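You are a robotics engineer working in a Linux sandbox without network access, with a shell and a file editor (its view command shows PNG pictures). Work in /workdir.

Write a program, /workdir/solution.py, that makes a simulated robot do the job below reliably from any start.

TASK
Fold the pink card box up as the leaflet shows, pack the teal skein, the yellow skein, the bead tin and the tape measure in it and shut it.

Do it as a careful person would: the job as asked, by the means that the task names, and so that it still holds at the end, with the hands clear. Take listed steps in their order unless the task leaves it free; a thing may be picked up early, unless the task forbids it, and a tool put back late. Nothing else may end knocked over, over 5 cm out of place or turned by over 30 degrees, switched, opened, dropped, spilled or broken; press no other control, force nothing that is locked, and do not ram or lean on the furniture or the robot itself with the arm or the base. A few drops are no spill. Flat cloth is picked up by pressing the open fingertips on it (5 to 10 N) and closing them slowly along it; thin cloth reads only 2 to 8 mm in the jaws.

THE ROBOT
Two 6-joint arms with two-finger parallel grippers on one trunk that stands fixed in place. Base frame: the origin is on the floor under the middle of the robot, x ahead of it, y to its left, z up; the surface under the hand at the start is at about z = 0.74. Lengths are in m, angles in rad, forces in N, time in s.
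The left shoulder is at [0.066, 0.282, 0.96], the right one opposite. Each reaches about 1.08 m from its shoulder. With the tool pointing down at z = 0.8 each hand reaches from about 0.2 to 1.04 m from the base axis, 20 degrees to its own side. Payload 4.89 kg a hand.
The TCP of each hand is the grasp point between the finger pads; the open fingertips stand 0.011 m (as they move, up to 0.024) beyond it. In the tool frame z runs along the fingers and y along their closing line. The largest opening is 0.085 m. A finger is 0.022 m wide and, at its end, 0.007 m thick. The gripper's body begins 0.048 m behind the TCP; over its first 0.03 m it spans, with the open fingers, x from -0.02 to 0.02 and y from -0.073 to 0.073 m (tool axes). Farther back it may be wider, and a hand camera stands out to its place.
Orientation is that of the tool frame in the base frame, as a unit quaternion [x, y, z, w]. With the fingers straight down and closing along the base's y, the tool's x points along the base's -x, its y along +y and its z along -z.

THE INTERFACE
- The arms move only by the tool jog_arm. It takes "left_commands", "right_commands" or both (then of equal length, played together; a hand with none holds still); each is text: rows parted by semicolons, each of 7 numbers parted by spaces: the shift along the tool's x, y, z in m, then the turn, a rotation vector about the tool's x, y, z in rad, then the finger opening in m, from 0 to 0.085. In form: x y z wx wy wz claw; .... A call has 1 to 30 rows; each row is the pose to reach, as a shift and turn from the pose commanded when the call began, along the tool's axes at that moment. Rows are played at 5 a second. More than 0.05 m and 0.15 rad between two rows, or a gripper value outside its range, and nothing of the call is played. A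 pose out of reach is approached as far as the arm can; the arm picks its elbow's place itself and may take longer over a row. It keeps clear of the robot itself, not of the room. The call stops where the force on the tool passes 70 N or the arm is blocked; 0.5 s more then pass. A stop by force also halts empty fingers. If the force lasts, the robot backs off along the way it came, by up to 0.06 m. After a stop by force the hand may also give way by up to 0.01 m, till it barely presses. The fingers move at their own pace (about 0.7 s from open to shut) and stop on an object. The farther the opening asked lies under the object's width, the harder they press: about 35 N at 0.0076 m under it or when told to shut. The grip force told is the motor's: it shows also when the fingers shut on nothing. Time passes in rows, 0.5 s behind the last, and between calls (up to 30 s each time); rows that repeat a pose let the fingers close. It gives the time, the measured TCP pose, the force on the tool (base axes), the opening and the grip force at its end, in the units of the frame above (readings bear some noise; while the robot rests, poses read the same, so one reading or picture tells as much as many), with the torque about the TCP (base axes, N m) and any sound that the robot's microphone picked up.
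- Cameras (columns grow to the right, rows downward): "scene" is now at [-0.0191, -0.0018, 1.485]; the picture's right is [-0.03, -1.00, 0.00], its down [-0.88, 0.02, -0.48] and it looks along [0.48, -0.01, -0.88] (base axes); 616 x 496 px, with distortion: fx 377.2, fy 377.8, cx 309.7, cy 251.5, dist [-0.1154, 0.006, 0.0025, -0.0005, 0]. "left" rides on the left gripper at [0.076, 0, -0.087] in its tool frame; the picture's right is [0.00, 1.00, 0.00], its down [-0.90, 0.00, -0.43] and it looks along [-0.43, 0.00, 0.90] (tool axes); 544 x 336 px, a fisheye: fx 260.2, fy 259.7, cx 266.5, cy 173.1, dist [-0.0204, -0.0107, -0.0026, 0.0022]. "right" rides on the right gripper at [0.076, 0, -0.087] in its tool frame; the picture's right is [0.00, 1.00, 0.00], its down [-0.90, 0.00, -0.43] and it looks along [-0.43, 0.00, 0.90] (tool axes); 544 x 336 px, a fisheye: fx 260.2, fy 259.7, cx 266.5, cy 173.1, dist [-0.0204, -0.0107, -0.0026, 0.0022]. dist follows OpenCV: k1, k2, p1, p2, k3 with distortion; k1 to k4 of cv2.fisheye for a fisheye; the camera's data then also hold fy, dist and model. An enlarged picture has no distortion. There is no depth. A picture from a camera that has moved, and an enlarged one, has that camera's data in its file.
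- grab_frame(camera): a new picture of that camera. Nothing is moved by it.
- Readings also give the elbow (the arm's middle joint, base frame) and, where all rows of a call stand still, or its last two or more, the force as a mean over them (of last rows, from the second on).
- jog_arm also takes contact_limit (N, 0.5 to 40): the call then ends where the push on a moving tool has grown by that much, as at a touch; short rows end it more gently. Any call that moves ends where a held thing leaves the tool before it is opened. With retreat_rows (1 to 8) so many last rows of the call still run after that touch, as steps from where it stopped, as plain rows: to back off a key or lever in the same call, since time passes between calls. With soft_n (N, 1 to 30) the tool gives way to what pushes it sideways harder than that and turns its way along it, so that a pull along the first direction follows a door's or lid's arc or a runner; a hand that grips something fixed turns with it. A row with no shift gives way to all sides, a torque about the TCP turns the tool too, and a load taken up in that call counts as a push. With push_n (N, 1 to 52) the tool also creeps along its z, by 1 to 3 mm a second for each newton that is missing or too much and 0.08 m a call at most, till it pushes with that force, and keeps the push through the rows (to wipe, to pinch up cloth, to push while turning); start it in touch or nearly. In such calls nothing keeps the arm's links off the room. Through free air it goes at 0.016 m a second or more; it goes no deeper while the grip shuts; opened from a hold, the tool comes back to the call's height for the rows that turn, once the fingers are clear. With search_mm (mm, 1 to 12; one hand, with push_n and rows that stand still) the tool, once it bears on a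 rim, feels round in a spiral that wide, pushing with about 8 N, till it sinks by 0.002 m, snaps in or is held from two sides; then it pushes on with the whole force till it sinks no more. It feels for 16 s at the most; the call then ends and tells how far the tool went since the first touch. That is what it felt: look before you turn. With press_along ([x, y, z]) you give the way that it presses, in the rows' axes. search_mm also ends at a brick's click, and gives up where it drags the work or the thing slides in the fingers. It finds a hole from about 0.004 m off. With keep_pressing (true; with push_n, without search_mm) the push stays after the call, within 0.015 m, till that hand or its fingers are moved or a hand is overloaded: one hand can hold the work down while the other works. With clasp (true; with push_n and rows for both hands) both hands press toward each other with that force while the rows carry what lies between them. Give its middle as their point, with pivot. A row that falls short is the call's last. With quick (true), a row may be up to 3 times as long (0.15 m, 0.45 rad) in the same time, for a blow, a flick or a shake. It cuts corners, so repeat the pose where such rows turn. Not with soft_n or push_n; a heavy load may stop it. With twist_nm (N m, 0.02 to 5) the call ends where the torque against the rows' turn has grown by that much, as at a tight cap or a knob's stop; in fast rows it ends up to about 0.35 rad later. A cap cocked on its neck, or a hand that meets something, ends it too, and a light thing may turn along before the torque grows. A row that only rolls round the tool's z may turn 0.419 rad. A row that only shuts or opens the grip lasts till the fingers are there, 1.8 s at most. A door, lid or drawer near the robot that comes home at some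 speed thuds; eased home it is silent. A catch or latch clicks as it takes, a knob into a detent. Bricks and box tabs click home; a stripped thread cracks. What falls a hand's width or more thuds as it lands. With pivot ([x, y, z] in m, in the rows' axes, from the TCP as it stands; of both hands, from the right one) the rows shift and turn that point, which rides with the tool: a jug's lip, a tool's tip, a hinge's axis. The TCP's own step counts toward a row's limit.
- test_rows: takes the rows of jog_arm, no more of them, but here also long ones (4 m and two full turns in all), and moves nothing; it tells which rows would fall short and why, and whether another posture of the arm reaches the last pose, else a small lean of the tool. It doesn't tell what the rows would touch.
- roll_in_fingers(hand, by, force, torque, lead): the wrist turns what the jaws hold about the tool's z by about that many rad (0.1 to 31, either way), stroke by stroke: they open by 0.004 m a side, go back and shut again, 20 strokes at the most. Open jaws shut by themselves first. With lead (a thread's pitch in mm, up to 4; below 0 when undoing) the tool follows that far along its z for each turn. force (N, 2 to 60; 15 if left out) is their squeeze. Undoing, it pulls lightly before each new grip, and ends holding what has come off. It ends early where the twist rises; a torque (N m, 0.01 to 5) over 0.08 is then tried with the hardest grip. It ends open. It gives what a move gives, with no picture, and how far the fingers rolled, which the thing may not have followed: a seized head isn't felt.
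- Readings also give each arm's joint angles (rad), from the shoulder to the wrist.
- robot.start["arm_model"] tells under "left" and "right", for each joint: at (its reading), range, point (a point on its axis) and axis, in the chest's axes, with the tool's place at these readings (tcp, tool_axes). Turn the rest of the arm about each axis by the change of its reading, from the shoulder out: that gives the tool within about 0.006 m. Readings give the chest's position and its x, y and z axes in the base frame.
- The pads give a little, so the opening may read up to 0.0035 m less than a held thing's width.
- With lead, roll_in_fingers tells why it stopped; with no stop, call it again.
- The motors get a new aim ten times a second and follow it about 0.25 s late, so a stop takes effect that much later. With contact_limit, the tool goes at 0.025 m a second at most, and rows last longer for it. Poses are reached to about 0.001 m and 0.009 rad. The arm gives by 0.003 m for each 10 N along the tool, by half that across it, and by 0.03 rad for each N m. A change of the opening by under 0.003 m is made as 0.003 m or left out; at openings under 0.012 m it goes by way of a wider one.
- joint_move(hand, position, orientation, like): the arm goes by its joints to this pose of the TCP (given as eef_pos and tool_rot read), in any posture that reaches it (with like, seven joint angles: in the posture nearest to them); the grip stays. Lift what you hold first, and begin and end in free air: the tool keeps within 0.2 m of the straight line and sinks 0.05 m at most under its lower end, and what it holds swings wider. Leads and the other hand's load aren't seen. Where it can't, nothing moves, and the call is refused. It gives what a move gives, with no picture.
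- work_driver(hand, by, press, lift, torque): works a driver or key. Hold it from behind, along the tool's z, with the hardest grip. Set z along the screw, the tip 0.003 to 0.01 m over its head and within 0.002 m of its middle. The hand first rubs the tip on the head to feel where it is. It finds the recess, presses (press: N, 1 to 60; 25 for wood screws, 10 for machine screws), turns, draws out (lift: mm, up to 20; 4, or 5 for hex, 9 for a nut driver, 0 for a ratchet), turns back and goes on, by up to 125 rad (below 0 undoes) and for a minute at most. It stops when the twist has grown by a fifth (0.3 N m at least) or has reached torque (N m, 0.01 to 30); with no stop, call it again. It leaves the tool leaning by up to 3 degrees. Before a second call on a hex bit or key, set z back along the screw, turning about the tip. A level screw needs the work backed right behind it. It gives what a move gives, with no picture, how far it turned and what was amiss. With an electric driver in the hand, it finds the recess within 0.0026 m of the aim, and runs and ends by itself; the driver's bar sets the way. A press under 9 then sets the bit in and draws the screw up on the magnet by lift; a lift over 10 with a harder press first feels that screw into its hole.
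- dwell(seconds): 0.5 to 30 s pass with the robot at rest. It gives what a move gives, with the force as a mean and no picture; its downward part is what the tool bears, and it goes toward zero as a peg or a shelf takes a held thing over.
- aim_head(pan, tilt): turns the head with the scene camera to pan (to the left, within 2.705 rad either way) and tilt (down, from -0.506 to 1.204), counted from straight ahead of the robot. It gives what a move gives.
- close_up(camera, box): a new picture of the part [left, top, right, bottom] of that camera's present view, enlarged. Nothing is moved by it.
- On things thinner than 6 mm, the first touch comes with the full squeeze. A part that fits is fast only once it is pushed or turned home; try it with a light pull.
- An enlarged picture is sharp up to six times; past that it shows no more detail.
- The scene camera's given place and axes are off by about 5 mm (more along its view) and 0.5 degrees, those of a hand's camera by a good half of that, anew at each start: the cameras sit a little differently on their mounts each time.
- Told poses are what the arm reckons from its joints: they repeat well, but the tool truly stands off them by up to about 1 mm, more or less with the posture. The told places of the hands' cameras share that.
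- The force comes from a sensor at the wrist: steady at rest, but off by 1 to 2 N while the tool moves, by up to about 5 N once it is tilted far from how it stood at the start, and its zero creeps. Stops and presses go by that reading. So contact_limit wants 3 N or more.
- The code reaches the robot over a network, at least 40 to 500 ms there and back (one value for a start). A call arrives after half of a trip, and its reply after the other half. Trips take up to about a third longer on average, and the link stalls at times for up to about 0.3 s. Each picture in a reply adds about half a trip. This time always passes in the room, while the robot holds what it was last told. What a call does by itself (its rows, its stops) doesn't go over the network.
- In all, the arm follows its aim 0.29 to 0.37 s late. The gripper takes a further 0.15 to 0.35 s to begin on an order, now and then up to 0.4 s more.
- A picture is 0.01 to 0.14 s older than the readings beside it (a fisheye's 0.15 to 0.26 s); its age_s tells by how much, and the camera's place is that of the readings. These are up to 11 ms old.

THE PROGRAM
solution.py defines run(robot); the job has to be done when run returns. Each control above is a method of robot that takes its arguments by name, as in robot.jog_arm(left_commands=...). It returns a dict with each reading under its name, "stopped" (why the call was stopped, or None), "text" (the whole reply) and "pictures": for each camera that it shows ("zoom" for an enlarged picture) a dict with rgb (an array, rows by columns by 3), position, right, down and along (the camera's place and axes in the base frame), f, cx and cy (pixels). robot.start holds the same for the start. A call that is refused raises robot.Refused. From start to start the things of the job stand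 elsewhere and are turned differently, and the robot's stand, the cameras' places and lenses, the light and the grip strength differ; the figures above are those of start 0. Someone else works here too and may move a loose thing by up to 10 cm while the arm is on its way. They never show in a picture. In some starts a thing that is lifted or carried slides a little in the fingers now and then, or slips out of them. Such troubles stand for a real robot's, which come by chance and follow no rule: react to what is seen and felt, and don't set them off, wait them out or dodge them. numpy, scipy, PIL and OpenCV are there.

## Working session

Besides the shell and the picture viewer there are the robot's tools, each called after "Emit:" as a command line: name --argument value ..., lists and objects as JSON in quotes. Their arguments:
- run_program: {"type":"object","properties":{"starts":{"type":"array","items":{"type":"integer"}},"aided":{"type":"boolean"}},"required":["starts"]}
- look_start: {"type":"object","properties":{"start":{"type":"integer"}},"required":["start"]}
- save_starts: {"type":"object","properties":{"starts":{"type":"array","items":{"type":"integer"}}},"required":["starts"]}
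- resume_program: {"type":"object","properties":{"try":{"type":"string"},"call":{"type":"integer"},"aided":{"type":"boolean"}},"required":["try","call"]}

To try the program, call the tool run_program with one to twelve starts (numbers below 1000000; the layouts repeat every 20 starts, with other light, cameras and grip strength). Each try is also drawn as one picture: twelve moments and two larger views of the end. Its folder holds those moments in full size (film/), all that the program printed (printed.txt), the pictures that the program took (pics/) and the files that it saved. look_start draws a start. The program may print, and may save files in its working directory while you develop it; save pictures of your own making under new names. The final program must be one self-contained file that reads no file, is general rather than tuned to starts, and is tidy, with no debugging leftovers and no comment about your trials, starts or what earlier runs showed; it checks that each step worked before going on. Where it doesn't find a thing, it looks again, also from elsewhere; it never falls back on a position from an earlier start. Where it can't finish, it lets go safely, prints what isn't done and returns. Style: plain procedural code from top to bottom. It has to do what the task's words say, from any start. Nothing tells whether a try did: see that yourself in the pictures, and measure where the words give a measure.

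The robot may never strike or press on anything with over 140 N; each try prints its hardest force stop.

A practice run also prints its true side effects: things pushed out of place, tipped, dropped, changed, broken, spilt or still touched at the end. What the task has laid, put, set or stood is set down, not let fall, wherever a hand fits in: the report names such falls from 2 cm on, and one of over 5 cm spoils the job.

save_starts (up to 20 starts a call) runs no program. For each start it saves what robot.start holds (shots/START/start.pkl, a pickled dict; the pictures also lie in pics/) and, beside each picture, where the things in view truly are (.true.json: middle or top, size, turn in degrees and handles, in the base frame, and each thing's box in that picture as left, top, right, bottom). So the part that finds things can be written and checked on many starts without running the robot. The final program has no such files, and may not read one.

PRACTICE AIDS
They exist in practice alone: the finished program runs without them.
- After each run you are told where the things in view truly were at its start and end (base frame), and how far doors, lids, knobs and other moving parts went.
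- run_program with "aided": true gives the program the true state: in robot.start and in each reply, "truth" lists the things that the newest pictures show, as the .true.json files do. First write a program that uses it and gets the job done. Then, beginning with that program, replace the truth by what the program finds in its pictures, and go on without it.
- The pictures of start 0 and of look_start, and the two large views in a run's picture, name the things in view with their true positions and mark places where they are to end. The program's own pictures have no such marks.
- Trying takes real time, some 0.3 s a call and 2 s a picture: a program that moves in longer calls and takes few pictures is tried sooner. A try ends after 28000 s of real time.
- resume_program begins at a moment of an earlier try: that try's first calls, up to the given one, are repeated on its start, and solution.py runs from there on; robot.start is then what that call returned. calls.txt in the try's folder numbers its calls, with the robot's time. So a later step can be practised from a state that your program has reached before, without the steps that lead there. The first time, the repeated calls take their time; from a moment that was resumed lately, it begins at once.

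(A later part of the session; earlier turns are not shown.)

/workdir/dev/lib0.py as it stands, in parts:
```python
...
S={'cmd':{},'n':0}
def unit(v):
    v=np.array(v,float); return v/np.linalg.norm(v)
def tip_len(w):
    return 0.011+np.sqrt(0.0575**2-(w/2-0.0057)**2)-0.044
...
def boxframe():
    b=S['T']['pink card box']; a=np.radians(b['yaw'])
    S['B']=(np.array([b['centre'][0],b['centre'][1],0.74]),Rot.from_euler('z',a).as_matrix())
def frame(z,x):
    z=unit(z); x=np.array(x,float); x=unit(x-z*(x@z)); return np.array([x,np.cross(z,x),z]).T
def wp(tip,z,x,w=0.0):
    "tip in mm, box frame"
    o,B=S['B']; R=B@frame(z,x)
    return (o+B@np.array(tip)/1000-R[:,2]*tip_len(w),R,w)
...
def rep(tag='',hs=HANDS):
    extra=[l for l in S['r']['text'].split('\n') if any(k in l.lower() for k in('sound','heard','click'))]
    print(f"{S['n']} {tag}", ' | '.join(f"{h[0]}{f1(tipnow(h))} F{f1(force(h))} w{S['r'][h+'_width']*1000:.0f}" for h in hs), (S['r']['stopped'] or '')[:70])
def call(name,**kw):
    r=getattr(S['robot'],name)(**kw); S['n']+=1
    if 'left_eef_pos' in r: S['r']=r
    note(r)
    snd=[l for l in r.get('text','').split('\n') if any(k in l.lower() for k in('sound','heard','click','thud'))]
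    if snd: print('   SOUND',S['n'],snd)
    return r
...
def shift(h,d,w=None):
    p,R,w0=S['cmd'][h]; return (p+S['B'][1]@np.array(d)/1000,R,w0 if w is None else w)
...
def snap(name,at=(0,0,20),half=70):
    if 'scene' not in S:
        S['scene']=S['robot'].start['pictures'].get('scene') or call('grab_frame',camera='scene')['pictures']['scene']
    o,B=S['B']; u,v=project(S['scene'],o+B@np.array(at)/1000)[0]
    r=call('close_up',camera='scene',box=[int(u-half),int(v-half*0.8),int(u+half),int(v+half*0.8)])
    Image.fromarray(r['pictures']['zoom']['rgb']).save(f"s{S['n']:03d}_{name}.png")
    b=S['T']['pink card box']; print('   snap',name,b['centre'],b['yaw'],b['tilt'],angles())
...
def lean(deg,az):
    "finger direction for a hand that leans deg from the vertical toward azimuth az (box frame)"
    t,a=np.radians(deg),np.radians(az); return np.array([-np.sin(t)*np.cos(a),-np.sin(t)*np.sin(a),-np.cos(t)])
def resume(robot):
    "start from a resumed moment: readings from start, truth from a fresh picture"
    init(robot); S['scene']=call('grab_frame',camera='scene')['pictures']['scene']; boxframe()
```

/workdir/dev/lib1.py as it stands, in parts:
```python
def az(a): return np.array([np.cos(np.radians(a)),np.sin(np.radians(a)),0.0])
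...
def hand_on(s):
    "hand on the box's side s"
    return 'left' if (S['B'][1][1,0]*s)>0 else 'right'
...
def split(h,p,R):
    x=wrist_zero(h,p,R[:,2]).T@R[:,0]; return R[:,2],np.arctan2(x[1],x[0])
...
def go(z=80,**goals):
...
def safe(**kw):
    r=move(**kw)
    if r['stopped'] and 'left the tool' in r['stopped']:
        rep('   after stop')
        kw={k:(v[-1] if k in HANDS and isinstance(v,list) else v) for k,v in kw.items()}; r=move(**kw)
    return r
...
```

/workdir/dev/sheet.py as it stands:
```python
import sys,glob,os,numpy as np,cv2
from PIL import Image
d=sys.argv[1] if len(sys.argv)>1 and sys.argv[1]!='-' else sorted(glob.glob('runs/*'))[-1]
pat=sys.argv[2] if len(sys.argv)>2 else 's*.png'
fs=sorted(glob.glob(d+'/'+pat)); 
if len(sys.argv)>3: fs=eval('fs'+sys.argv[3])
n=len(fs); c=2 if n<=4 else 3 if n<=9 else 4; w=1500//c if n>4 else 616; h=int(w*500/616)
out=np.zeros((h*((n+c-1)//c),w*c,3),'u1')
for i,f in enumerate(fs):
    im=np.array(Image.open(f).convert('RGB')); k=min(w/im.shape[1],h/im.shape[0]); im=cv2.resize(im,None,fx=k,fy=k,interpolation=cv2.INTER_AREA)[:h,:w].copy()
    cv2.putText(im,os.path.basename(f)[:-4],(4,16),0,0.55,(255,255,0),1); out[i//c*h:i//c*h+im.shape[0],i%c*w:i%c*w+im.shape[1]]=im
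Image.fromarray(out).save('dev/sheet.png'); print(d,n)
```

Emit:
resume_program --try "023_start6" --call 149 --aided true

```text
start 6: the program ran to its end; ended at 396 s after 54 calls; force stops 0; side effects: kit box is still touched; picture: runs/026_start6/film.png
truly, at the start (base frame, m): pink card box middle [0.526, 0.064, 0.741], turned -97.0 degrees; skein middle [0.577, 0.389, 0.757], turned -176.0 degrees; pink card box inside top [0.528, 0.064, 0.743], turned -97.0 degrees; skein middle [0.576, 0.309, 0.757], turned 175.0 degrees; bead tin middle [0.589, -0.173, 0.756], turned -42.0 degrees; tape measure middle [0.527, -0.229, 0.754], turned -20.0 degrees; skein board middle [0.577, 0.349, 0.743], turned 179.0 degrees; notions board middle [0.557, -0.201, 0.743], turned -50.0 degrees; pink card box right back ear middle [0.598, -0.051, 0.741], turned to 0.0 degrees (shut 90.0, open 0.0); pink card box right lid wing middle [0.682, -0.05, 0.741], turned to 0.0 degrees (shut 90.0, open 0.0); pink card box right side middle [0.513, -0.041, 0.741], turned to -0.0 degrees (shut 90.0, open 0.0); pink card box left side middle [0.539, 0.169, 0.741], turned to -0.0 degrees (shut 90.0, open 0.0); pink card box left front ear middle [0.452, 0.18, 0.741], turned to -0.0 degrees (shut 90.0, open 0.0); pink card box left back ear middle [0.623, 0.159, 0.741], turned to 0.0 degrees (shut 90.0, open 0.0); pink card box right front ear middle [0.426, -0.03, 0.741], turned to -0.0 degrees (shut 90.0, open 0.0); pink card box back wall middle [0.611, 0.054, 0.741], turned to -0.0 degrees (shut 90.0, open 0.0)
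truly, at the end (base frame, m): pink card box middle [0.511, 0.069, 0.741], turned -97.0 degrees; skein middle [0.577, 0.389, 0.757], turned -176.0 degrees; pink card box inside top [0.513, 0.069, 0.743], turned -97.0 degrees; skein middle [0.576, 0.309, 0.757], turned 175.0 degrees; bead tin middle [0.589, -0.173, 0.756], turned -42.0 degrees; tape measure middle [0.527, -0.229, 0.754], turned -20.0 degrees; pink card box inner wall middle [0.457, 0.076, 0.766], turned to 86.8 degrees (shut 90.0, open 0.0); pink card box front wall middle [0.45, 0.077, 0.766], turned to 89.4 degrees (shut 90.0, open 0.0); pink card box wall top middle [0.453, 0.076, 0.789], turned to 92.3 degrees (shut 90.0, open 0.0); pink card box left front ear middle [0.46, 0.128, 0.766], turned to 89.6 degrees (shut 90.0, open 0.0); pink card box right front ear middle [0.447, 0.024, 0.766], turned to 89.6 degrees (shut 90.0, open 0.0); pink card box left side middle [0.521, 0.15, 0.766], turned to 89.7 degrees (shut 90.0, open 0.0); pink card box right side middle [0.501, -0.012, 0.766], turned to 89.7 degrees (shut 90.0, open 0.0); pink card box left back ear middle [0.58, 0.116, 0.766], turned to 80.1 degrees (shut 90.0, open 0.0); pink card box right back ear middle [0.567, 0.007, 0.766], turned to 80.1 degrees (shut 90.0, open 0.0); pink card box back wall middle [0.596, 0.059, 0.742], turned to 0.2 degrees (shut 90.0, open 0.0)
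truly, parts that move: pink card box right back ear turns from 90 (shut) to 0 (open) degrees: 0 at the start, 0 to 80.2 on the way, 80.1 at the end; pink card box right lid wing turns from 90 (shut) to 0 (open) degrees: 0 at the start, 0 to 132.7 on the way, 76.2 at the end; pink card box right side turns from 90 (shut) to 0 (open) degrees: -0 at the start, -0 to 89.7 on the way, 89.7 at the end; pink card box left side turns from 90 (shut) to 0 (open) degrees: -0 at the start, -0 to 89.7 on the way, 89.7 at the end; pink card box left front ear turns from 90 (shut) to 0 (open) degrees: -0 at the start, -0 to 89.6 on the way, 89.6 at the end; pink card box left back ear turns from 90 (shut) to 0 (open) degrees: 0 at the start, 0 to 80.2 on the way, 80.1 at the end; pink card box right front ear turns from 90 (shut) to 0 (open) degrees: -0 at the start, -0 to 89.6 on the way, 89.6 at the end; pink card box back wall turns from 90 (shut) to 0 (open) degrees: -0 at the start, -0.1 to 4.1 on the way, 0.2 at the end
5 held l(-22.0 175.4 7.0) F(0.3 -1.6 29.9) w0 
6 seat r(134.2 179.7 1.2) F(-0.0 -0.8 3.6) w18 
7 in r(126.0 180.3 1.1) F(15.5 -1.0 5.2) w18 
8 lifted r(113.4 180.3 28.5) F(13.5 -1.6 8.0) w18 
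10 over 140 r(67.6 179.9 20.8) F(1.3 1.1 3.0) w18 
   snap wing [0.526, 0.067, 0.742] -96.0 0 front 89.4 top 92.4 inner 86.7 sides 89.7 89.7 fears ? 89.6 bears 80.2 80.2 back -0.0 lid 0.0 flap 0.1 wings 0.1 76.2
18 held r(21.7 174.9 6.6) F(-2.0 -2.4 29.4) w0 
19 seat l(-134.1 179.8 1.5) F(0.8 -1.7 3.9) w18 
20 in l(-128.1 180.6 1.5) F(-19.5 -1.0 3.3) w18 
21 lifted l(-115.0 180.6 30.5) F(-12.0 -1.2 7.4) w18 
23 over 140 l(-68.9 180.8 19.2) F(-3.6 0.1 2.0) w18 
   snap wing [0.525, 0.065, 0.742] -96.0 0 front 89.4 top 92.4 inner 86.7 sides 89.7 89.7 fears ? 89.6 bears 80.2 80.2 back -0.0 lid 0.0 flap 0.1 wings 80.1 76.2
31 held l(-24.6 140.9 7.1) F(2.1 0.5 30.0) w0 
32 seat r(0.9 279.8 1.2) F(0.8 -1.3 6.3) w36 
33 in r(1.5 271.4 1.0) F(-1.3 14.2 1.4) w36 
34 lifted r(2.2 258.6 29.0) F(1.0 9.7 4.1) w36 
36 over 105 r(0.8 230.0 26.3) F(0.4 3.5 1.6) w36 
   snap flap [0.522, 0.067, 0.742] -97.0 0 front 89.4 top 92.4 inner 86.7 sides 89.7 89.7 fears ? 89.6 bears 80.2 80.2 back -0.1 lid 0.1 flap 53.5 wings 80.1 76.2
44 held l(0.2 -15.4 5.7) F(1.5 -1.5 24.8) w0 
45 seat r(-0.1 240.0 1.4) F(1.0 -0.9 3.9) w36 
46 in r(0.3 229.9 1.4) F(0.8 2.1 3.4) w36 
47 lifted r(-0.0 215.5 57.4) F(-1.0 2.3 -0.8) w36 
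   snap lid [0.511, 0.069, 0.741] -97.0 0 front 89.4 top 92.3 inner 86.8 sides 89.7 89.7 fears ? 89.6 bears 80.1 80.1 back 4.1 lid 11.4 flap 60.3 wings 80.1 76.2
51 over 92 r(-0.3 67.8 141.5) F(-0.7 -0.2 -0.4) w36 
   snap lid [0.511, 0.069, 0.741] -97.0 0 front 89.4 top 92.3 inner 86.8 sides 89.7 89.7 fears ? 89.6 bears 80.1 80.1 back 0.2 lid -0.2 flap 19.0 wings 80.1 76.2
```

```bash
cd /workdir; cat >> dev/lib1.py <<'EOF'
def rx(d): return Rot.from_euler('x',d,degrees=True).as_matrix()
def tip_on(P,n,z,x):
    "closed fingertip resting on a face at P whose outward normal is n"
    R=frame(z,x); n=unit(n)
    pts=np.array([[a,b,-c] for xs,ys,c in((11,3.5,0),(11,6,3),(7.5,10,6.5)) for a in(-xs,xs) for b in(-ys,ys)])@R.T
    s=-(pts@n); k=np.exp((s-s.max())/2.0); q=k@pts/k.sum(); q-=n*(q@n)
    return wp(np.array(P,float)-q+n*s.max(),z,x,0.0)
def pinch_front(h,X,ln=15,w=0.04,z=22):
    s=np.sign(X); return wp((X,-57.9,z),lean(ln,90-90*s),(s,0,0),w)
def wing_pose(s,th,w):
    Q=rx(th); return wp(np.array([77*s,61.5,1.5])+Q@np.array([0,120,19]),Q@lean(25,90),Q@np.array([0,-1,0]),w)
EOF
cat > dev/e16.py <<'EOF'
def carry(h,t,ang,w,to,wopen):
    c=np.array(t['centre']); a=np.radians(ang); V=(0,0,-1)
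    cands=[frame(V,(sg*np.cos(a),sg*np.sin(a),0)) for sg in(1,-1)]
    R=min(cands,key=lambda R:abs(split(h,c,R)[1]))
    p=np.array([c[0],c[1],0.746+0.005+tip_len(w)])
    go(z=90,**{h:(p,R,w+0.02)})
    safe(**{h:[(p,R,w-0.006)]*5},tag='grip'); print(S['r'][h+'_grasp_force'])
    g=wp((to[0],to[1],3+5+1),V,(0,-1,0),w); g=(g[0],g[1],w-0.006)
    go(z=100,**{h:g}); rep('down',[h])
    safe(**{h:[(g[0],g[1],wopen)]*5}); safe(**{h:shift(h,(0,0,100))})
    go(z=120,**{h:wp((200*(1 if h=='right' else -1),0,120),V,(0,-1,0),0.05)})
def run(robot):
    resume(robot)
    W,H=hand_on(1),hand_on(-1)
    safe(**{H:shift(H,(0,0,20))})
    go(z=90,**{H:pinch_front(H,-45),W:wing_pose(1,0,0.035)})
    safe(**{H:[pinch_front(H,-45,w=0)]*6,W:[wing_pose(1,0,0)]*6},tag='pinched')
    for lo,hi in((0,15),(15,45),(45,86)):
        safe(**{W:[wing_pose(1,t,0) for t in np.linspace(lo,hi,6)]},step=0.012,turn=0.08); rep(f'raised {hi}'); snap('lid',(0,80,60),80)
    call('dwell',seconds=3)
    safe(**{W:[wing_pose(1,t,0) for t in np.linspace(86,54,6)]},step=0.012,turn=0.08)
    safe(**{W:[wing_pose(1,54,0.035)]*4,H:[pinch_front(H,-45)]*4})
    p,R,w=S['cmd'][W]; safe(**{W:(p-R[:,2]*0.05,R,w)})
    go(z=160,**{h:wp((200*s,-50,160),lean(0,0),(0,-1,0),0.05) for s,h in((1,W),(-1,H))})
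    snap('lid',(0,80,60),80); boxframe()
    r=call('grab_frame',camera='scene'); T=r['truth']; boxframe()
    for t in T:
        if 'card box' not in t['name']: print(t)
    r=call('close_up',camera='scene',box=[0,100,250,300]); sk=[t for t in r['truth'] if t['name']=='skein']
    r=call('close_up',camera='scene',box=[380,100,615,300])
    t=S['T']['tape measure']; carry('right',t,t['yaw'],0.047,(0,-19),0.055)
    t=S['T']['bead tin']; carry('right',t,0,0.042,(0,33),0.05)
    for t,X in zip(sk,(49,-49)): carry('left',t,t['yaw'],0.030,(X,4),0.034)
    snap('packed',(0,30,30),70)
EOF
dev/mk e16
```

```text
(no output)
```

Emit:
resume_program --try "026_start6" --call 188 --aided true

```text
start 6: the program ran to its end; ended at 466 s after 54 calls; force stops 0; side effects: none; picture: runs/027_start6/film.png
truly, at the start (base frame, m): pink card box middle [0.526, 0.064, 0.741], turned -97.0 degrees; skein middle [0.577, 0.389, 0.757], turned -176.0 degrees; pink card box inside top [0.528, 0.064, 0.743], turned -97.0 degrees; skein middle [0.576, 0.309, 0.757], turned 175.0 degrees; bead tin middle [0.589, -0.173, 0.756], turned -42.0 degrees; tape measure middle [0.527, -0.229, 0.754], turned -20.0 degrees; skein board middle [0.577, 0.349, 0.743], turned 179.0 degrees; notions board middle [0.557, -0.201, 0.743], turned -50.0 degrees; pink card box right back ear middle [0.598, -0.051, 0.741], turned to 0.0 degrees (shut 90.0, open 0.0); pink card box right lid wing middle [0.682, -0.05, 0.741], turned to 0.0 degrees (shut 90.0, open 0.0); pink card box right side middle [0.513, -0.041, 0.741], turned to -0.0 degrees (shut 90.0, open 0.0); pink card box left side middle [0.539, 0.169, 0.741], turned to -0.0 degrees (shut 90.0, open 0.0);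 pink card box left front ear middle [0.452, 0.18, 0.741], turned to -0.0 degrees (shut 90.0, open 0.0); pink card box left back ear middle [0.623, 0.159, 0.741], turned to 0.0 degrees (shut 90.0, open 0.0); pink card box right front ear middle [0.426, -0.03, 0.741], turned to -0.0 degrees (shut 90.0, open 0.0); pink card box back wall middle [0.611, 0.054, 0.741], turned to -0.0 degrees (shut 90.0, open 0.0)
truly, at the end (base frame, m): pink card box middle [0.52, 0.07, 0.741], turned -97.0 degrees; skein middle [0.519, 0.021, 0.754], turned 173.0 degrees; pink card box inside top [0.522, 0.07, 0.743], turned -97.0 degrees; skein middle [0.532, 0.118, 0.754], turned 173.0 degrees; bead tin middle [0.552, 0.067, 0.753], turned -48.0 degrees; tape measure middle [0.502, 0.073, 0.751], turned -7.0 degrees; skein board middle [0.577, 0.349, 0.743], turned 179.0 degrees; pink card box left side middle [0.531, 0.151, 0.766], turned to 89.1 degrees (shut 90.0, open 0.0); notions board middle [0.557, -0.201, 0.743], turned -50.0 degrees; pink card box right side middle [0.51, -0.011, 0.766], turned to 89.1 degrees (shut 90.0, open 0.0); pink card box left lid wing middle [0.661, 0.133, 0.824], turned to 80.0 degrees (shut 90.0, open 0.0); pink card box right lid wing middle [0.641, -0.027, 0.824], turned to 76.2 degrees (shut 90.0, open 0.0); pink card box left back ear middle [0.587, 0.117, 0.766], turned to 84.7 degrees (shut 90.0, open 0.0); pink card box right back ear middle [0.574, 0.008, 0.766], turned to 84.7 degrees (shut 90.0, open 0.0); pink card box right front ear middle [0.456, 0.025, 0.766], turned to 89.6 degrees (shut 90.0, open 0.0); pink card box wall top middle [0.462, 0.077, 0.79], turned to 87.7 degrees (shut 90.0, open 0.0)
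truly, parts that move: pink card box right back ear turns from 90 (shut) to 0 (open) degrees: 0 at the start, 0 to 89 on the way, 84.7 at the end; pink card box right lid wing turns from 90 (shut) to 0 (open) degrees: 0 at the start, 0 to 132.7 on the way, 76.2 at the end; pink card box right side turns from 90 (shut) to 0 (open) degrees: -0 at the start, -0 to 89.7 on the way, 89.1 at the end; pink card box left side turns from 90 (shut) to 0 (open) degrees: -0 at the start, -0 to 89.7 on the way, 89.1 at the end; pink card box left front ear turns from 90 (shut) to 0 (open) degrees: -0 at the start, -0 to -0 on the way, -0 at the end; pink card box left back ear turns from 90 (shut) to 0 (open) degrees: 0 at the start, 0 to 86.5 on the way, 84.7 at the end; pink card box right front ear turns from 90 (shut) to 0 (open) degrees: -0 at the start, -0 to 90 on the way, 89.6 at the end; pink card box back wall turns from 90 (shut) to 0 (open) degrees: -0 at the start, -0.1 to 39.2 on the way, 38.3 at the end
!! go left 0.012682716820589919 None
5 pinched l(-45.3 -58.0 21.7) F(-1.0 -0.0 0.2) w10 | r(77.0 180.7 20.8) F(-0.7 -0.7 0.2) w3 
6 raised 15 l(-45.4 -58.4 22.1) F(-1.7 -2.7 1.1) w10 | r(77.0 172.1 51.4) F(0.6 2.1 -1.7) w3 
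   snap lid [0.521, 0.068, 0.745] -97.0 1 front 90.5 top 92.2 inner 88.5 sides 89.7 89.7 fears ? 89.9 bears 80.1 80.2 back -0.0 lid 5.1 flap 53.5 wings 80.1 89.8
8 raised 45 l(-45.8 -59.3 22.7) F(-3.4 -7.9 1.7) w10 | r(78.7 134.9 99.1) F(2.2 7.9 -3.2) w3 
   snap lid [0.52, 0.067, 0.747] -98.0 2 front 90.5 top 90.4 inner 90.3 sides 89.0 89.7 fears ? 90.0 bears 82.1 82.1 back -0.0 lid 17.4 flap 53.5 wings 80.1 88.9
10 raised 86 l(-45.6 -58.8 21.7) F(-1.1 -3.3 -0.8) w10 | r(78.0 50.5 122.8) F(-1.6 4.6 -1.7) w3 
   snap lid [0.52, 0.067, 0.743] -98.0 0 front 89.8 top 89.6 inner 91.0 sides 89.2 89.2 fears ? 89.6 bears 82.1 89.0 back -0.0 lid 5.7 flap 53.5 wings 80.1 89.2
   snap lid [0.521, 0.068, 0.742] -97.0 0 front 89.4 top 87.7 inner 91.4 sides 89.2 89.2 fears ? 89.6 bears 85.0 85.0 back 39.2 lid 4.2 flap 53.5 wings 80.1 76.3
{'name': 'skein', 'centre': [0.577, 0.389, 0.757], 'size': [0.086, 0.03, 0.023], 'yaw': -176.0, 'tilt': 0, 'foot_top_z': [0.746, 0.769]}
{'name': 'skein', 'centre': [0.576, 0.309, 0.757], 'size': [0.086, 0.03, 0.023], 'yaw': 175.0, 'tilt': 0, 'foot_top_z': [0.746, 0.769]}
{'name': 'bead tin', 'centre': [0.589, -0.173, 0.756], 'size': [0.042, 0.042, 0.02], 'yaw': -42.0, 'tilt': 0, 'foot_top_z': [0.746, 0.766]}
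{'name': 'tape measure', 'centre': [0.527, -0.229, 0.754], 'size': [0.053, 0.047, 0.017], 'yaw': -20.0, 'tilt': 0, 'foot_top_z': [0.746, 0.763]}
{'name': 'skein board', 'centre': [0.577, 0.349, 0.743], 'size': [0.15, 0.17, 0.006], 'yaw': 179.0, 'tilt': 0, 'foot_top_z': [0.74, 0.746]}
{'name': 'notions board', 'centre': [0.557, -0.201, 0.743], 'size': [0.12, 0.17, 0.006], 'yaw': -50.0, 'tilt': 0, 'foot_top_z': [0.74, 0.746]}
23 grip r(293.1 42.1 10.7) F(-0.9 -0.4 -0.4) w47 
25.8
25 down r(-0.6 -18.7 9.7) F(-0.1 -0.1 0.0) w47 
31 grip r(231.1 96.6 11.6) F(-1.3 -0.3 -0.5) w42 
24.7
33 down r(0.0 32.3 8.7) F(-0.4 -0.3 0.5) w42 
39 grip l(-324.7 16.6 11.1) F(-0.3 -0.2 0.1) w30 
24.9
41 down l(50.1 5.3 10.5) F(-1.9 -2.7 9.6) w30 
47 grip l(-246.7 25.3 11.5) F(0.0 -1.0 3.8) w30 
25.4
49 down l(-48.9 5.4 10.8) F(0.4 -1.5 4.5) w30 
   snap packed [0.52, 0.07, 0.741] -97.0 0 front 89.4 top 87.7 inner 91.5 sides 89.1 89.1 fears ? 89.6 bears 84.7 84.7 back 38.3 lid 4.2 flap 53.5 wings 80.0 76.2
```

```bash
cd /workdir; python3 dev/sheet.py; cut -c1-230 $(ls -d runs/* | tail -1)/printed.txt | head -12
```

```text
runs/027_start6 5
!! go left 0.012682716820589919 None
5 pinched l(-45.3 -58.0 21.7) F(-1.0 -0.0 0.2) w10 | r(77.0 180.7 20.8) F(-0.7 -0.7 0.2) w3 
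6 raised 15 l(-45.4 -58.4 22.1) F(-1.7 -2.7 1.1) w10 | r(77.0 172.1 51.4) F(0.6 2.1 -1.7) w3 
   snap lid [0.521, 0.068, 0.745] -97.0 1 front 90.5 top 92.2 inner 88.5 sides 89.7 89.7 fears ? 89.9 bears 80.1 80.2 back -0.0 lid 5.1 flap 53.5 wings 80.1 89.8
8 raised 45 l(-45.8 -59.3 22.7) F(-3.4 -7.9 1.7) w10 | r(78.7 134.9 99.1) F(2.2 7.9 -3.2) w3 
   snap lid [0.52, 0.067, 0.747] -98.0 2 front 90.5 top 90.4 inner 90.3 sides 89.0 89.7 fears ? 90.0 bears 82.1 82.1 back -0.0 lid 17.4 flap 53.5 wings 80.1 88.9
10 raised 86 l(-45.6 -58.8 21.7) F(-1.1 -3.3 -0.8) w10 | r(78.0 50.5 122.8) F(-1.6 4.6 -1.7) w3 
   snap lid [0.52, 0.067, 0.743] -98.0 0 front 89.8 top 89.6 inner 91.0 sides 89.2 89.2 fears ? 89.6 bears 82.1 89.0 back -0.0 lid 5.7 flap 53.5 wings 80.1 89.2
   snap lid [0.521, 0.068, 0.742] -97.0 0 front 89.4 top 87.7 inner 91.4 sides 89.2 89.2 fears ? 89.6 bears 85.0 85.0 back 39.2 lid 4.2 flap 53.5 wings 80.1 76.3
{'name': 'skein', 'centre': [0.577, 0.389, 0.757], 'size': [0.086, 0.03, 0.023], 'yaw': -176.0, 'tilt': 0, 'foot_top_z': [0.746, 0.769]}
{'name': 'skein', 'centre': [0.576, 0.309, 0.757], 'size': [0.086, 0.03, 0.023], 'yaw': 175.0, 'tilt': 0, 'foot_top_z': [0.746, 0.769]}
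{'name': 'bead tin', 'centre': [0.589, -0.173, 0.756], 'size': [0.042, 0.042, 0.02], 'yaw': -42.0, 'tilt': 0, 'foot_top_z': [0.746, 0.766]}
```

View /workdir/dev/sheet.png

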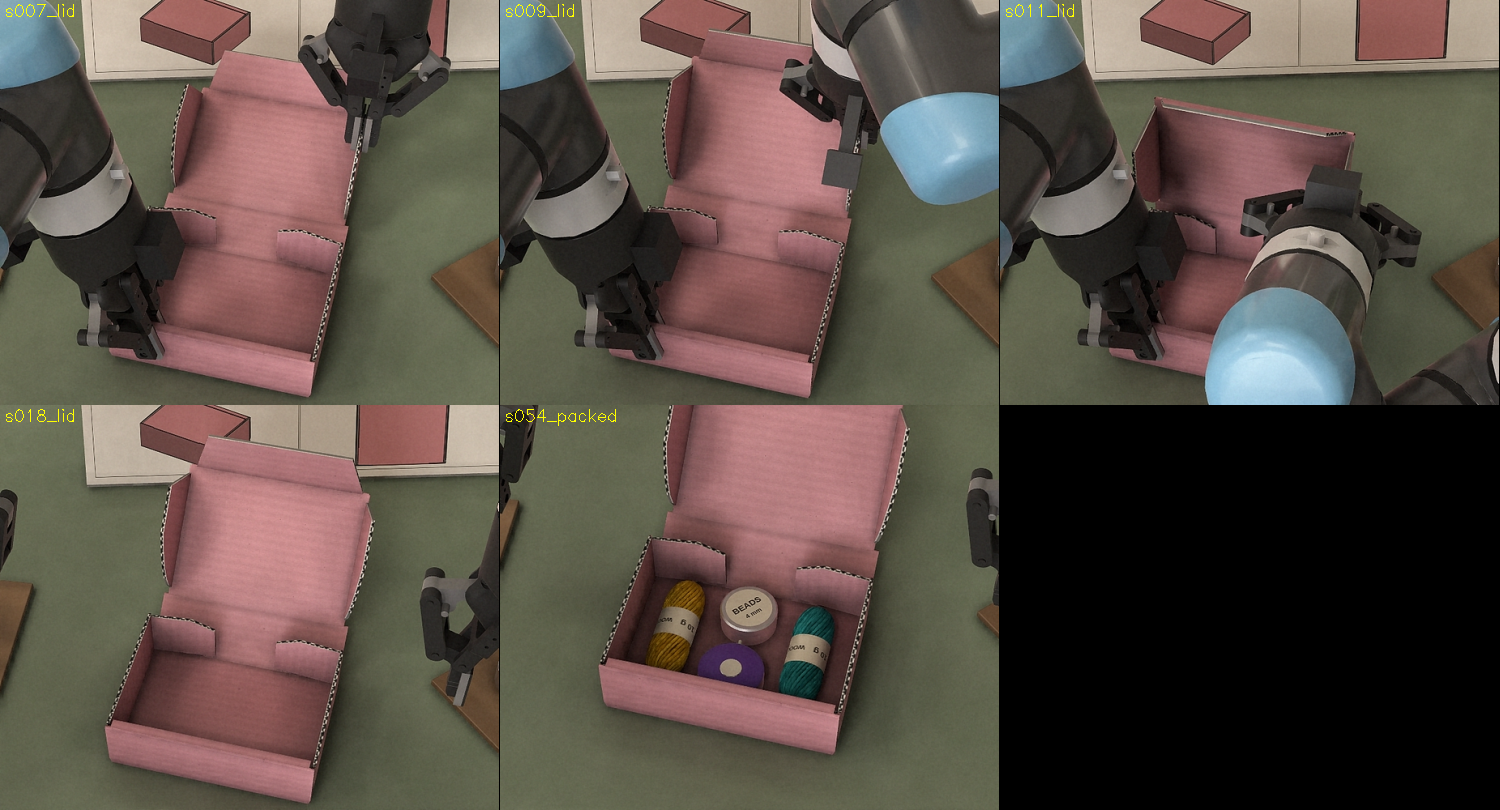

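```bash
cd /workdir; ls runs | tail -2; wc -l runs/027_start6/calls.txt
cat > dev/e17.py <<'EOF'
def chain(Th,thf):
    be=min(Th,90); u=lambda d:np.array([0,np.cos(np.radians(d)),np.sin(np.radians(d))])
    H=np.array([0,61.5,1.5])+47.8*u(be); return H,u(Th),u(Th-90),H+113.1*u(Th),u(Th+thf),u(Th+thf-90)
def lid_pose(Th,X=35,out=0):
    H,d,n,*_=chain(Th,0); z=lean(22,55); x=az(70)
    if Th<75:
        P=H+113.1*d+1.5*n+z*16+[X,out,0]
        return tip_on(P,(0,1,0),z,x)
    return tip_on(H+d*np.interp(Th,[75,100],[95,82])+n*(1.5+out)+[X,0,0],n,z,x)
def flap_pose(Th,thf,X=-30,out=0,r=25):
    H,d,n,F,fd,fn=chain(Th,thf)
    return tip_on(F+fd*r+fn*(1.5+out)+[X,0,0],fn,lean(22,235),az(250))
def run(robot):
    resume(robot)
    A,B=hand_on(1),hand_on(-1)
    def st(t): rep(t); snap(t,(0,10,60),80)
    go(z=170,**{B:pinch_front(B,-45,ln=25,w=0.022,z=32),A:lid_pose(42,out=25)})
    safe(**{B:[pinch_front(B,-45,ln=25,w=0,z=32)]*5})
    for lo,hi in((42,70),(70,90),(90,110),(110,128)):
        safe(**{A:[lid_pose(t) for t in np.linspace(lo,hi,5)]},step=0.012); st(f'lid{hi}')
EOF
dev/mk e17
```

```text
026_start6
027_start6
242 runs/027_start6/calls.txt
```

Emit:
resume_program --try "027_start6" --call 242 --aided true

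```text
start 6: the program ran to its end; ended at 486 s after 13 calls; force stops 0; side effects: kit box front is still touched; kit box inner is still touched; kit box lid is still touched; kit box flap is still touched; kit box left dust is still touched; picture: runs/028_start6/film.png
truly, at the start (base frame, m): pink card box middle [0.526, 0.064, 0.741], turned -97.0 degrees; skein middle [0.577, 0.389, 0.757], turned -176.0 degrees; pink card box inside top [0.528, 0.064, 0.743], turned -97.0 degrees; skein middle [0.576, 0.309, 0.757], turned 175.0 degrees; bead tin middle [0.589, -0.173, 0.756], turned -42.0 degrees; tape measure middle [0.527, -0.229, 0.754], turned -20.0 degrees; skein board middle [0.577, 0.349, 0.743], turned 179.0 degrees; notions board middle [0.557, -0.201, 0.743], turned -50.0 degrees; pink card box right back ear middle [0.598, -0.051, 0.741], turned to 0.0 degrees (shut 90.0, open 0.0); pink card box right lid wing middle [0.682, -0.05, 0.741], turned to 0.0 degrees (shut 90.0, open 0.0); pink card box right side middle [0.513, -0.041, 0.741], turned to -0.0 degrees (shut 90.0, open 0.0); pink card box left side middle [0.539, 0.169, 0.741], turned to -0.0 degrees (shut 90.0, open 0.0); pink card box left front ear middle [0.452, 0.18, 0.741], turned to -0.0 degrees (shut 90.0, open 0.0); pink card box left back ear middle [0.623, 0.159, 0.741], turned to 0.0 degrees (shut 90.0, open 0.0); pink card box right front ear middle [0.426, -0.03, 0.741], turned to -0.0 degrees (shut 90.0, open 0.0); pink card box back wall middle [0.611, 0.054, 0.741], turned to -0.0 degrees (shut 90.0, open 0.0)
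truly, at the end (base frame, m): pink card box middle [0.517, 0.07, 0.742], turned -98.0 degrees; skein middle [0.513, 0.02, 0.755], turned 172.0 degrees; pink card box inside top [0.519, 0.069, 0.743], turned -98.0 degrees; skein middle [0.529, 0.118, 0.755], turned 171.0 degrees; bead tin middle [0.548, 0.066, 0.753], turned -49.0 degrees; tape measure middle [0.498, 0.073, 0.752], turned -8.0 degrees; pink card box lid middle [0.546, 0.065, 0.836], turned to 33.6 degrees (shut 90.0, open 0.0); pink card box wall top middle [0.46, 0.078, 0.79], turned to 86.9 degrees (shut 90.0, open 0.0); pink card box inner wall middle [0.463, 0.078, 0.766], turned to 93.7 degrees (shut 90.0, open 0.0); pink card box front wall middle [0.456, 0.079, 0.766], turned to 90.1 degrees (shut 90.0, open 0.0); pink card box right lid wing middle [0.519, -0.013, 0.829], turned to 76.2 degrees (shut 90.0, open 0.0); pink card box left side middle [0.529, 0.151, 0.766], turned to 89.1 degrees (shut 90.0, open 0.0); pink card box lid flap middle [0.495, 0.073, 0.884], turned to 52.7 degrees (shut 90.0, open 0.0); pink card box left lid wing middle [0.55, 0.158, 0.834], turned to 31.8 degrees (shut 90.0, open 0.0); pink card box right back ear middle [0.567, 0.007, 0.766], turned to 90.1 degrees (shut 90.0, open 0.0); pink card box back wall middle [0.578, 0.061, 0.766], turned to 90.5 degrees (shut 90.0, open 0.0)
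truly, parts that move: pink card box right back ear turns from 90 (shut) to 0 (open) degrees: 0 at the start, 0 to 90.1 on the way, 90.1 at the end; pink card box right lid wing turns from 90 (shut) to 0 (open) degrees: 0 at the start, 0 to 89.9 on the way, 76.2 at the end; pink card box right side turns from 90 (shut) to 0 (open) degrees: -0 at the start, -0 to 89.7 on the way, 89.1 at the end; pink card box left side turns from 90 (shut) to 0 (open) degrees: -0 at the start, -0 to 89.7 on the way, 89.1 at the end; pink card box left front ear turns from 90 (shut) to 0 (open) degrees: -0 at the start, -0 to -0 on the way, -0 at the end; pink card box left back ear turns from 90 (shut) to 0 (open) degrees: 0 at the start, 0 to 90 on the way, 90 at the end; pink card box right front ear turns from 90 (shut) to 0 (open) degrees: -0 at the start, -0 to 89.6 on the way, 89.6 at the end; pink card box back wall turns from 90 (shut) to 0 (open) degrees: -0 at the start, -0.1 to 90.5 on the way, 90.5 at the end
6 lid70 l(-44.3 -58.4 31.7) F(-0.8 -1.0 0.8) w10 | r(30.8 123.9 131.8) F(-0.5 1.3 -1.0) w0 
   snap lid70 [0.52, 0.07, 0.742] -97.0 0 front 89.7 top 87.4 inner 93.2 sides 89.1 89.1 fears ? 89.6 bears 87.6 84.7 back 65.0 lid 7.4 flap 53.5 wings 80.0 76.2
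8 lid90 l(-44.3 -58.4 31.7) F(-0.8 -0.9 0.9) w10 | r(34.5 73.7 131.4) F(0.2 1.4 -0.2) w0 
   snap lid90 [0.519, 0.07, 0.742] -97.0 0 front 89.7 top 87.3 inner 93.2 sides 89.1 89.1 fears ? 89.6 bears 89.1 89.1 back 65.0 lid 10.0 flap 53.5 wings 80.0 76.2
10 lid110 l(-44.8 -60.3 31.7) F(-1.6 -8.8 2.4) w10 | r(36.4 48.9 124.6) F(2.8 8.5 1.5) w0 
   snap lid110 [0.517, 0.069, 0.742] -98.0 0 front 89.9 top 87.3 inner 93.3 sides 89.1 89.1 fears ? 89.6 bears 90.0 90.0 back 65.0 lid 13.8 flap 53.5 wings 78.8 76.2
12 lid128 l(-45.4 -59.3 31.7) F(-4.5 -6.0 1.6) w10 | r(36.1 24.9 112.3) F(1.4 6.1 2.6) w0 
   snap lid128 [0.517, 0.07, 0.742] -98.0 0 front 90.1 top 86.9 inner 93.7 sides 89.1 89.1 fears ? 89.6 bears 90.0 90.1 back 90.5 lid 33.6 flap 52.8 wings 31.9 76.2
```

```bash
cd /workdir; python3 dev/sheet.py
```

```text
runs/028_start6 4
```

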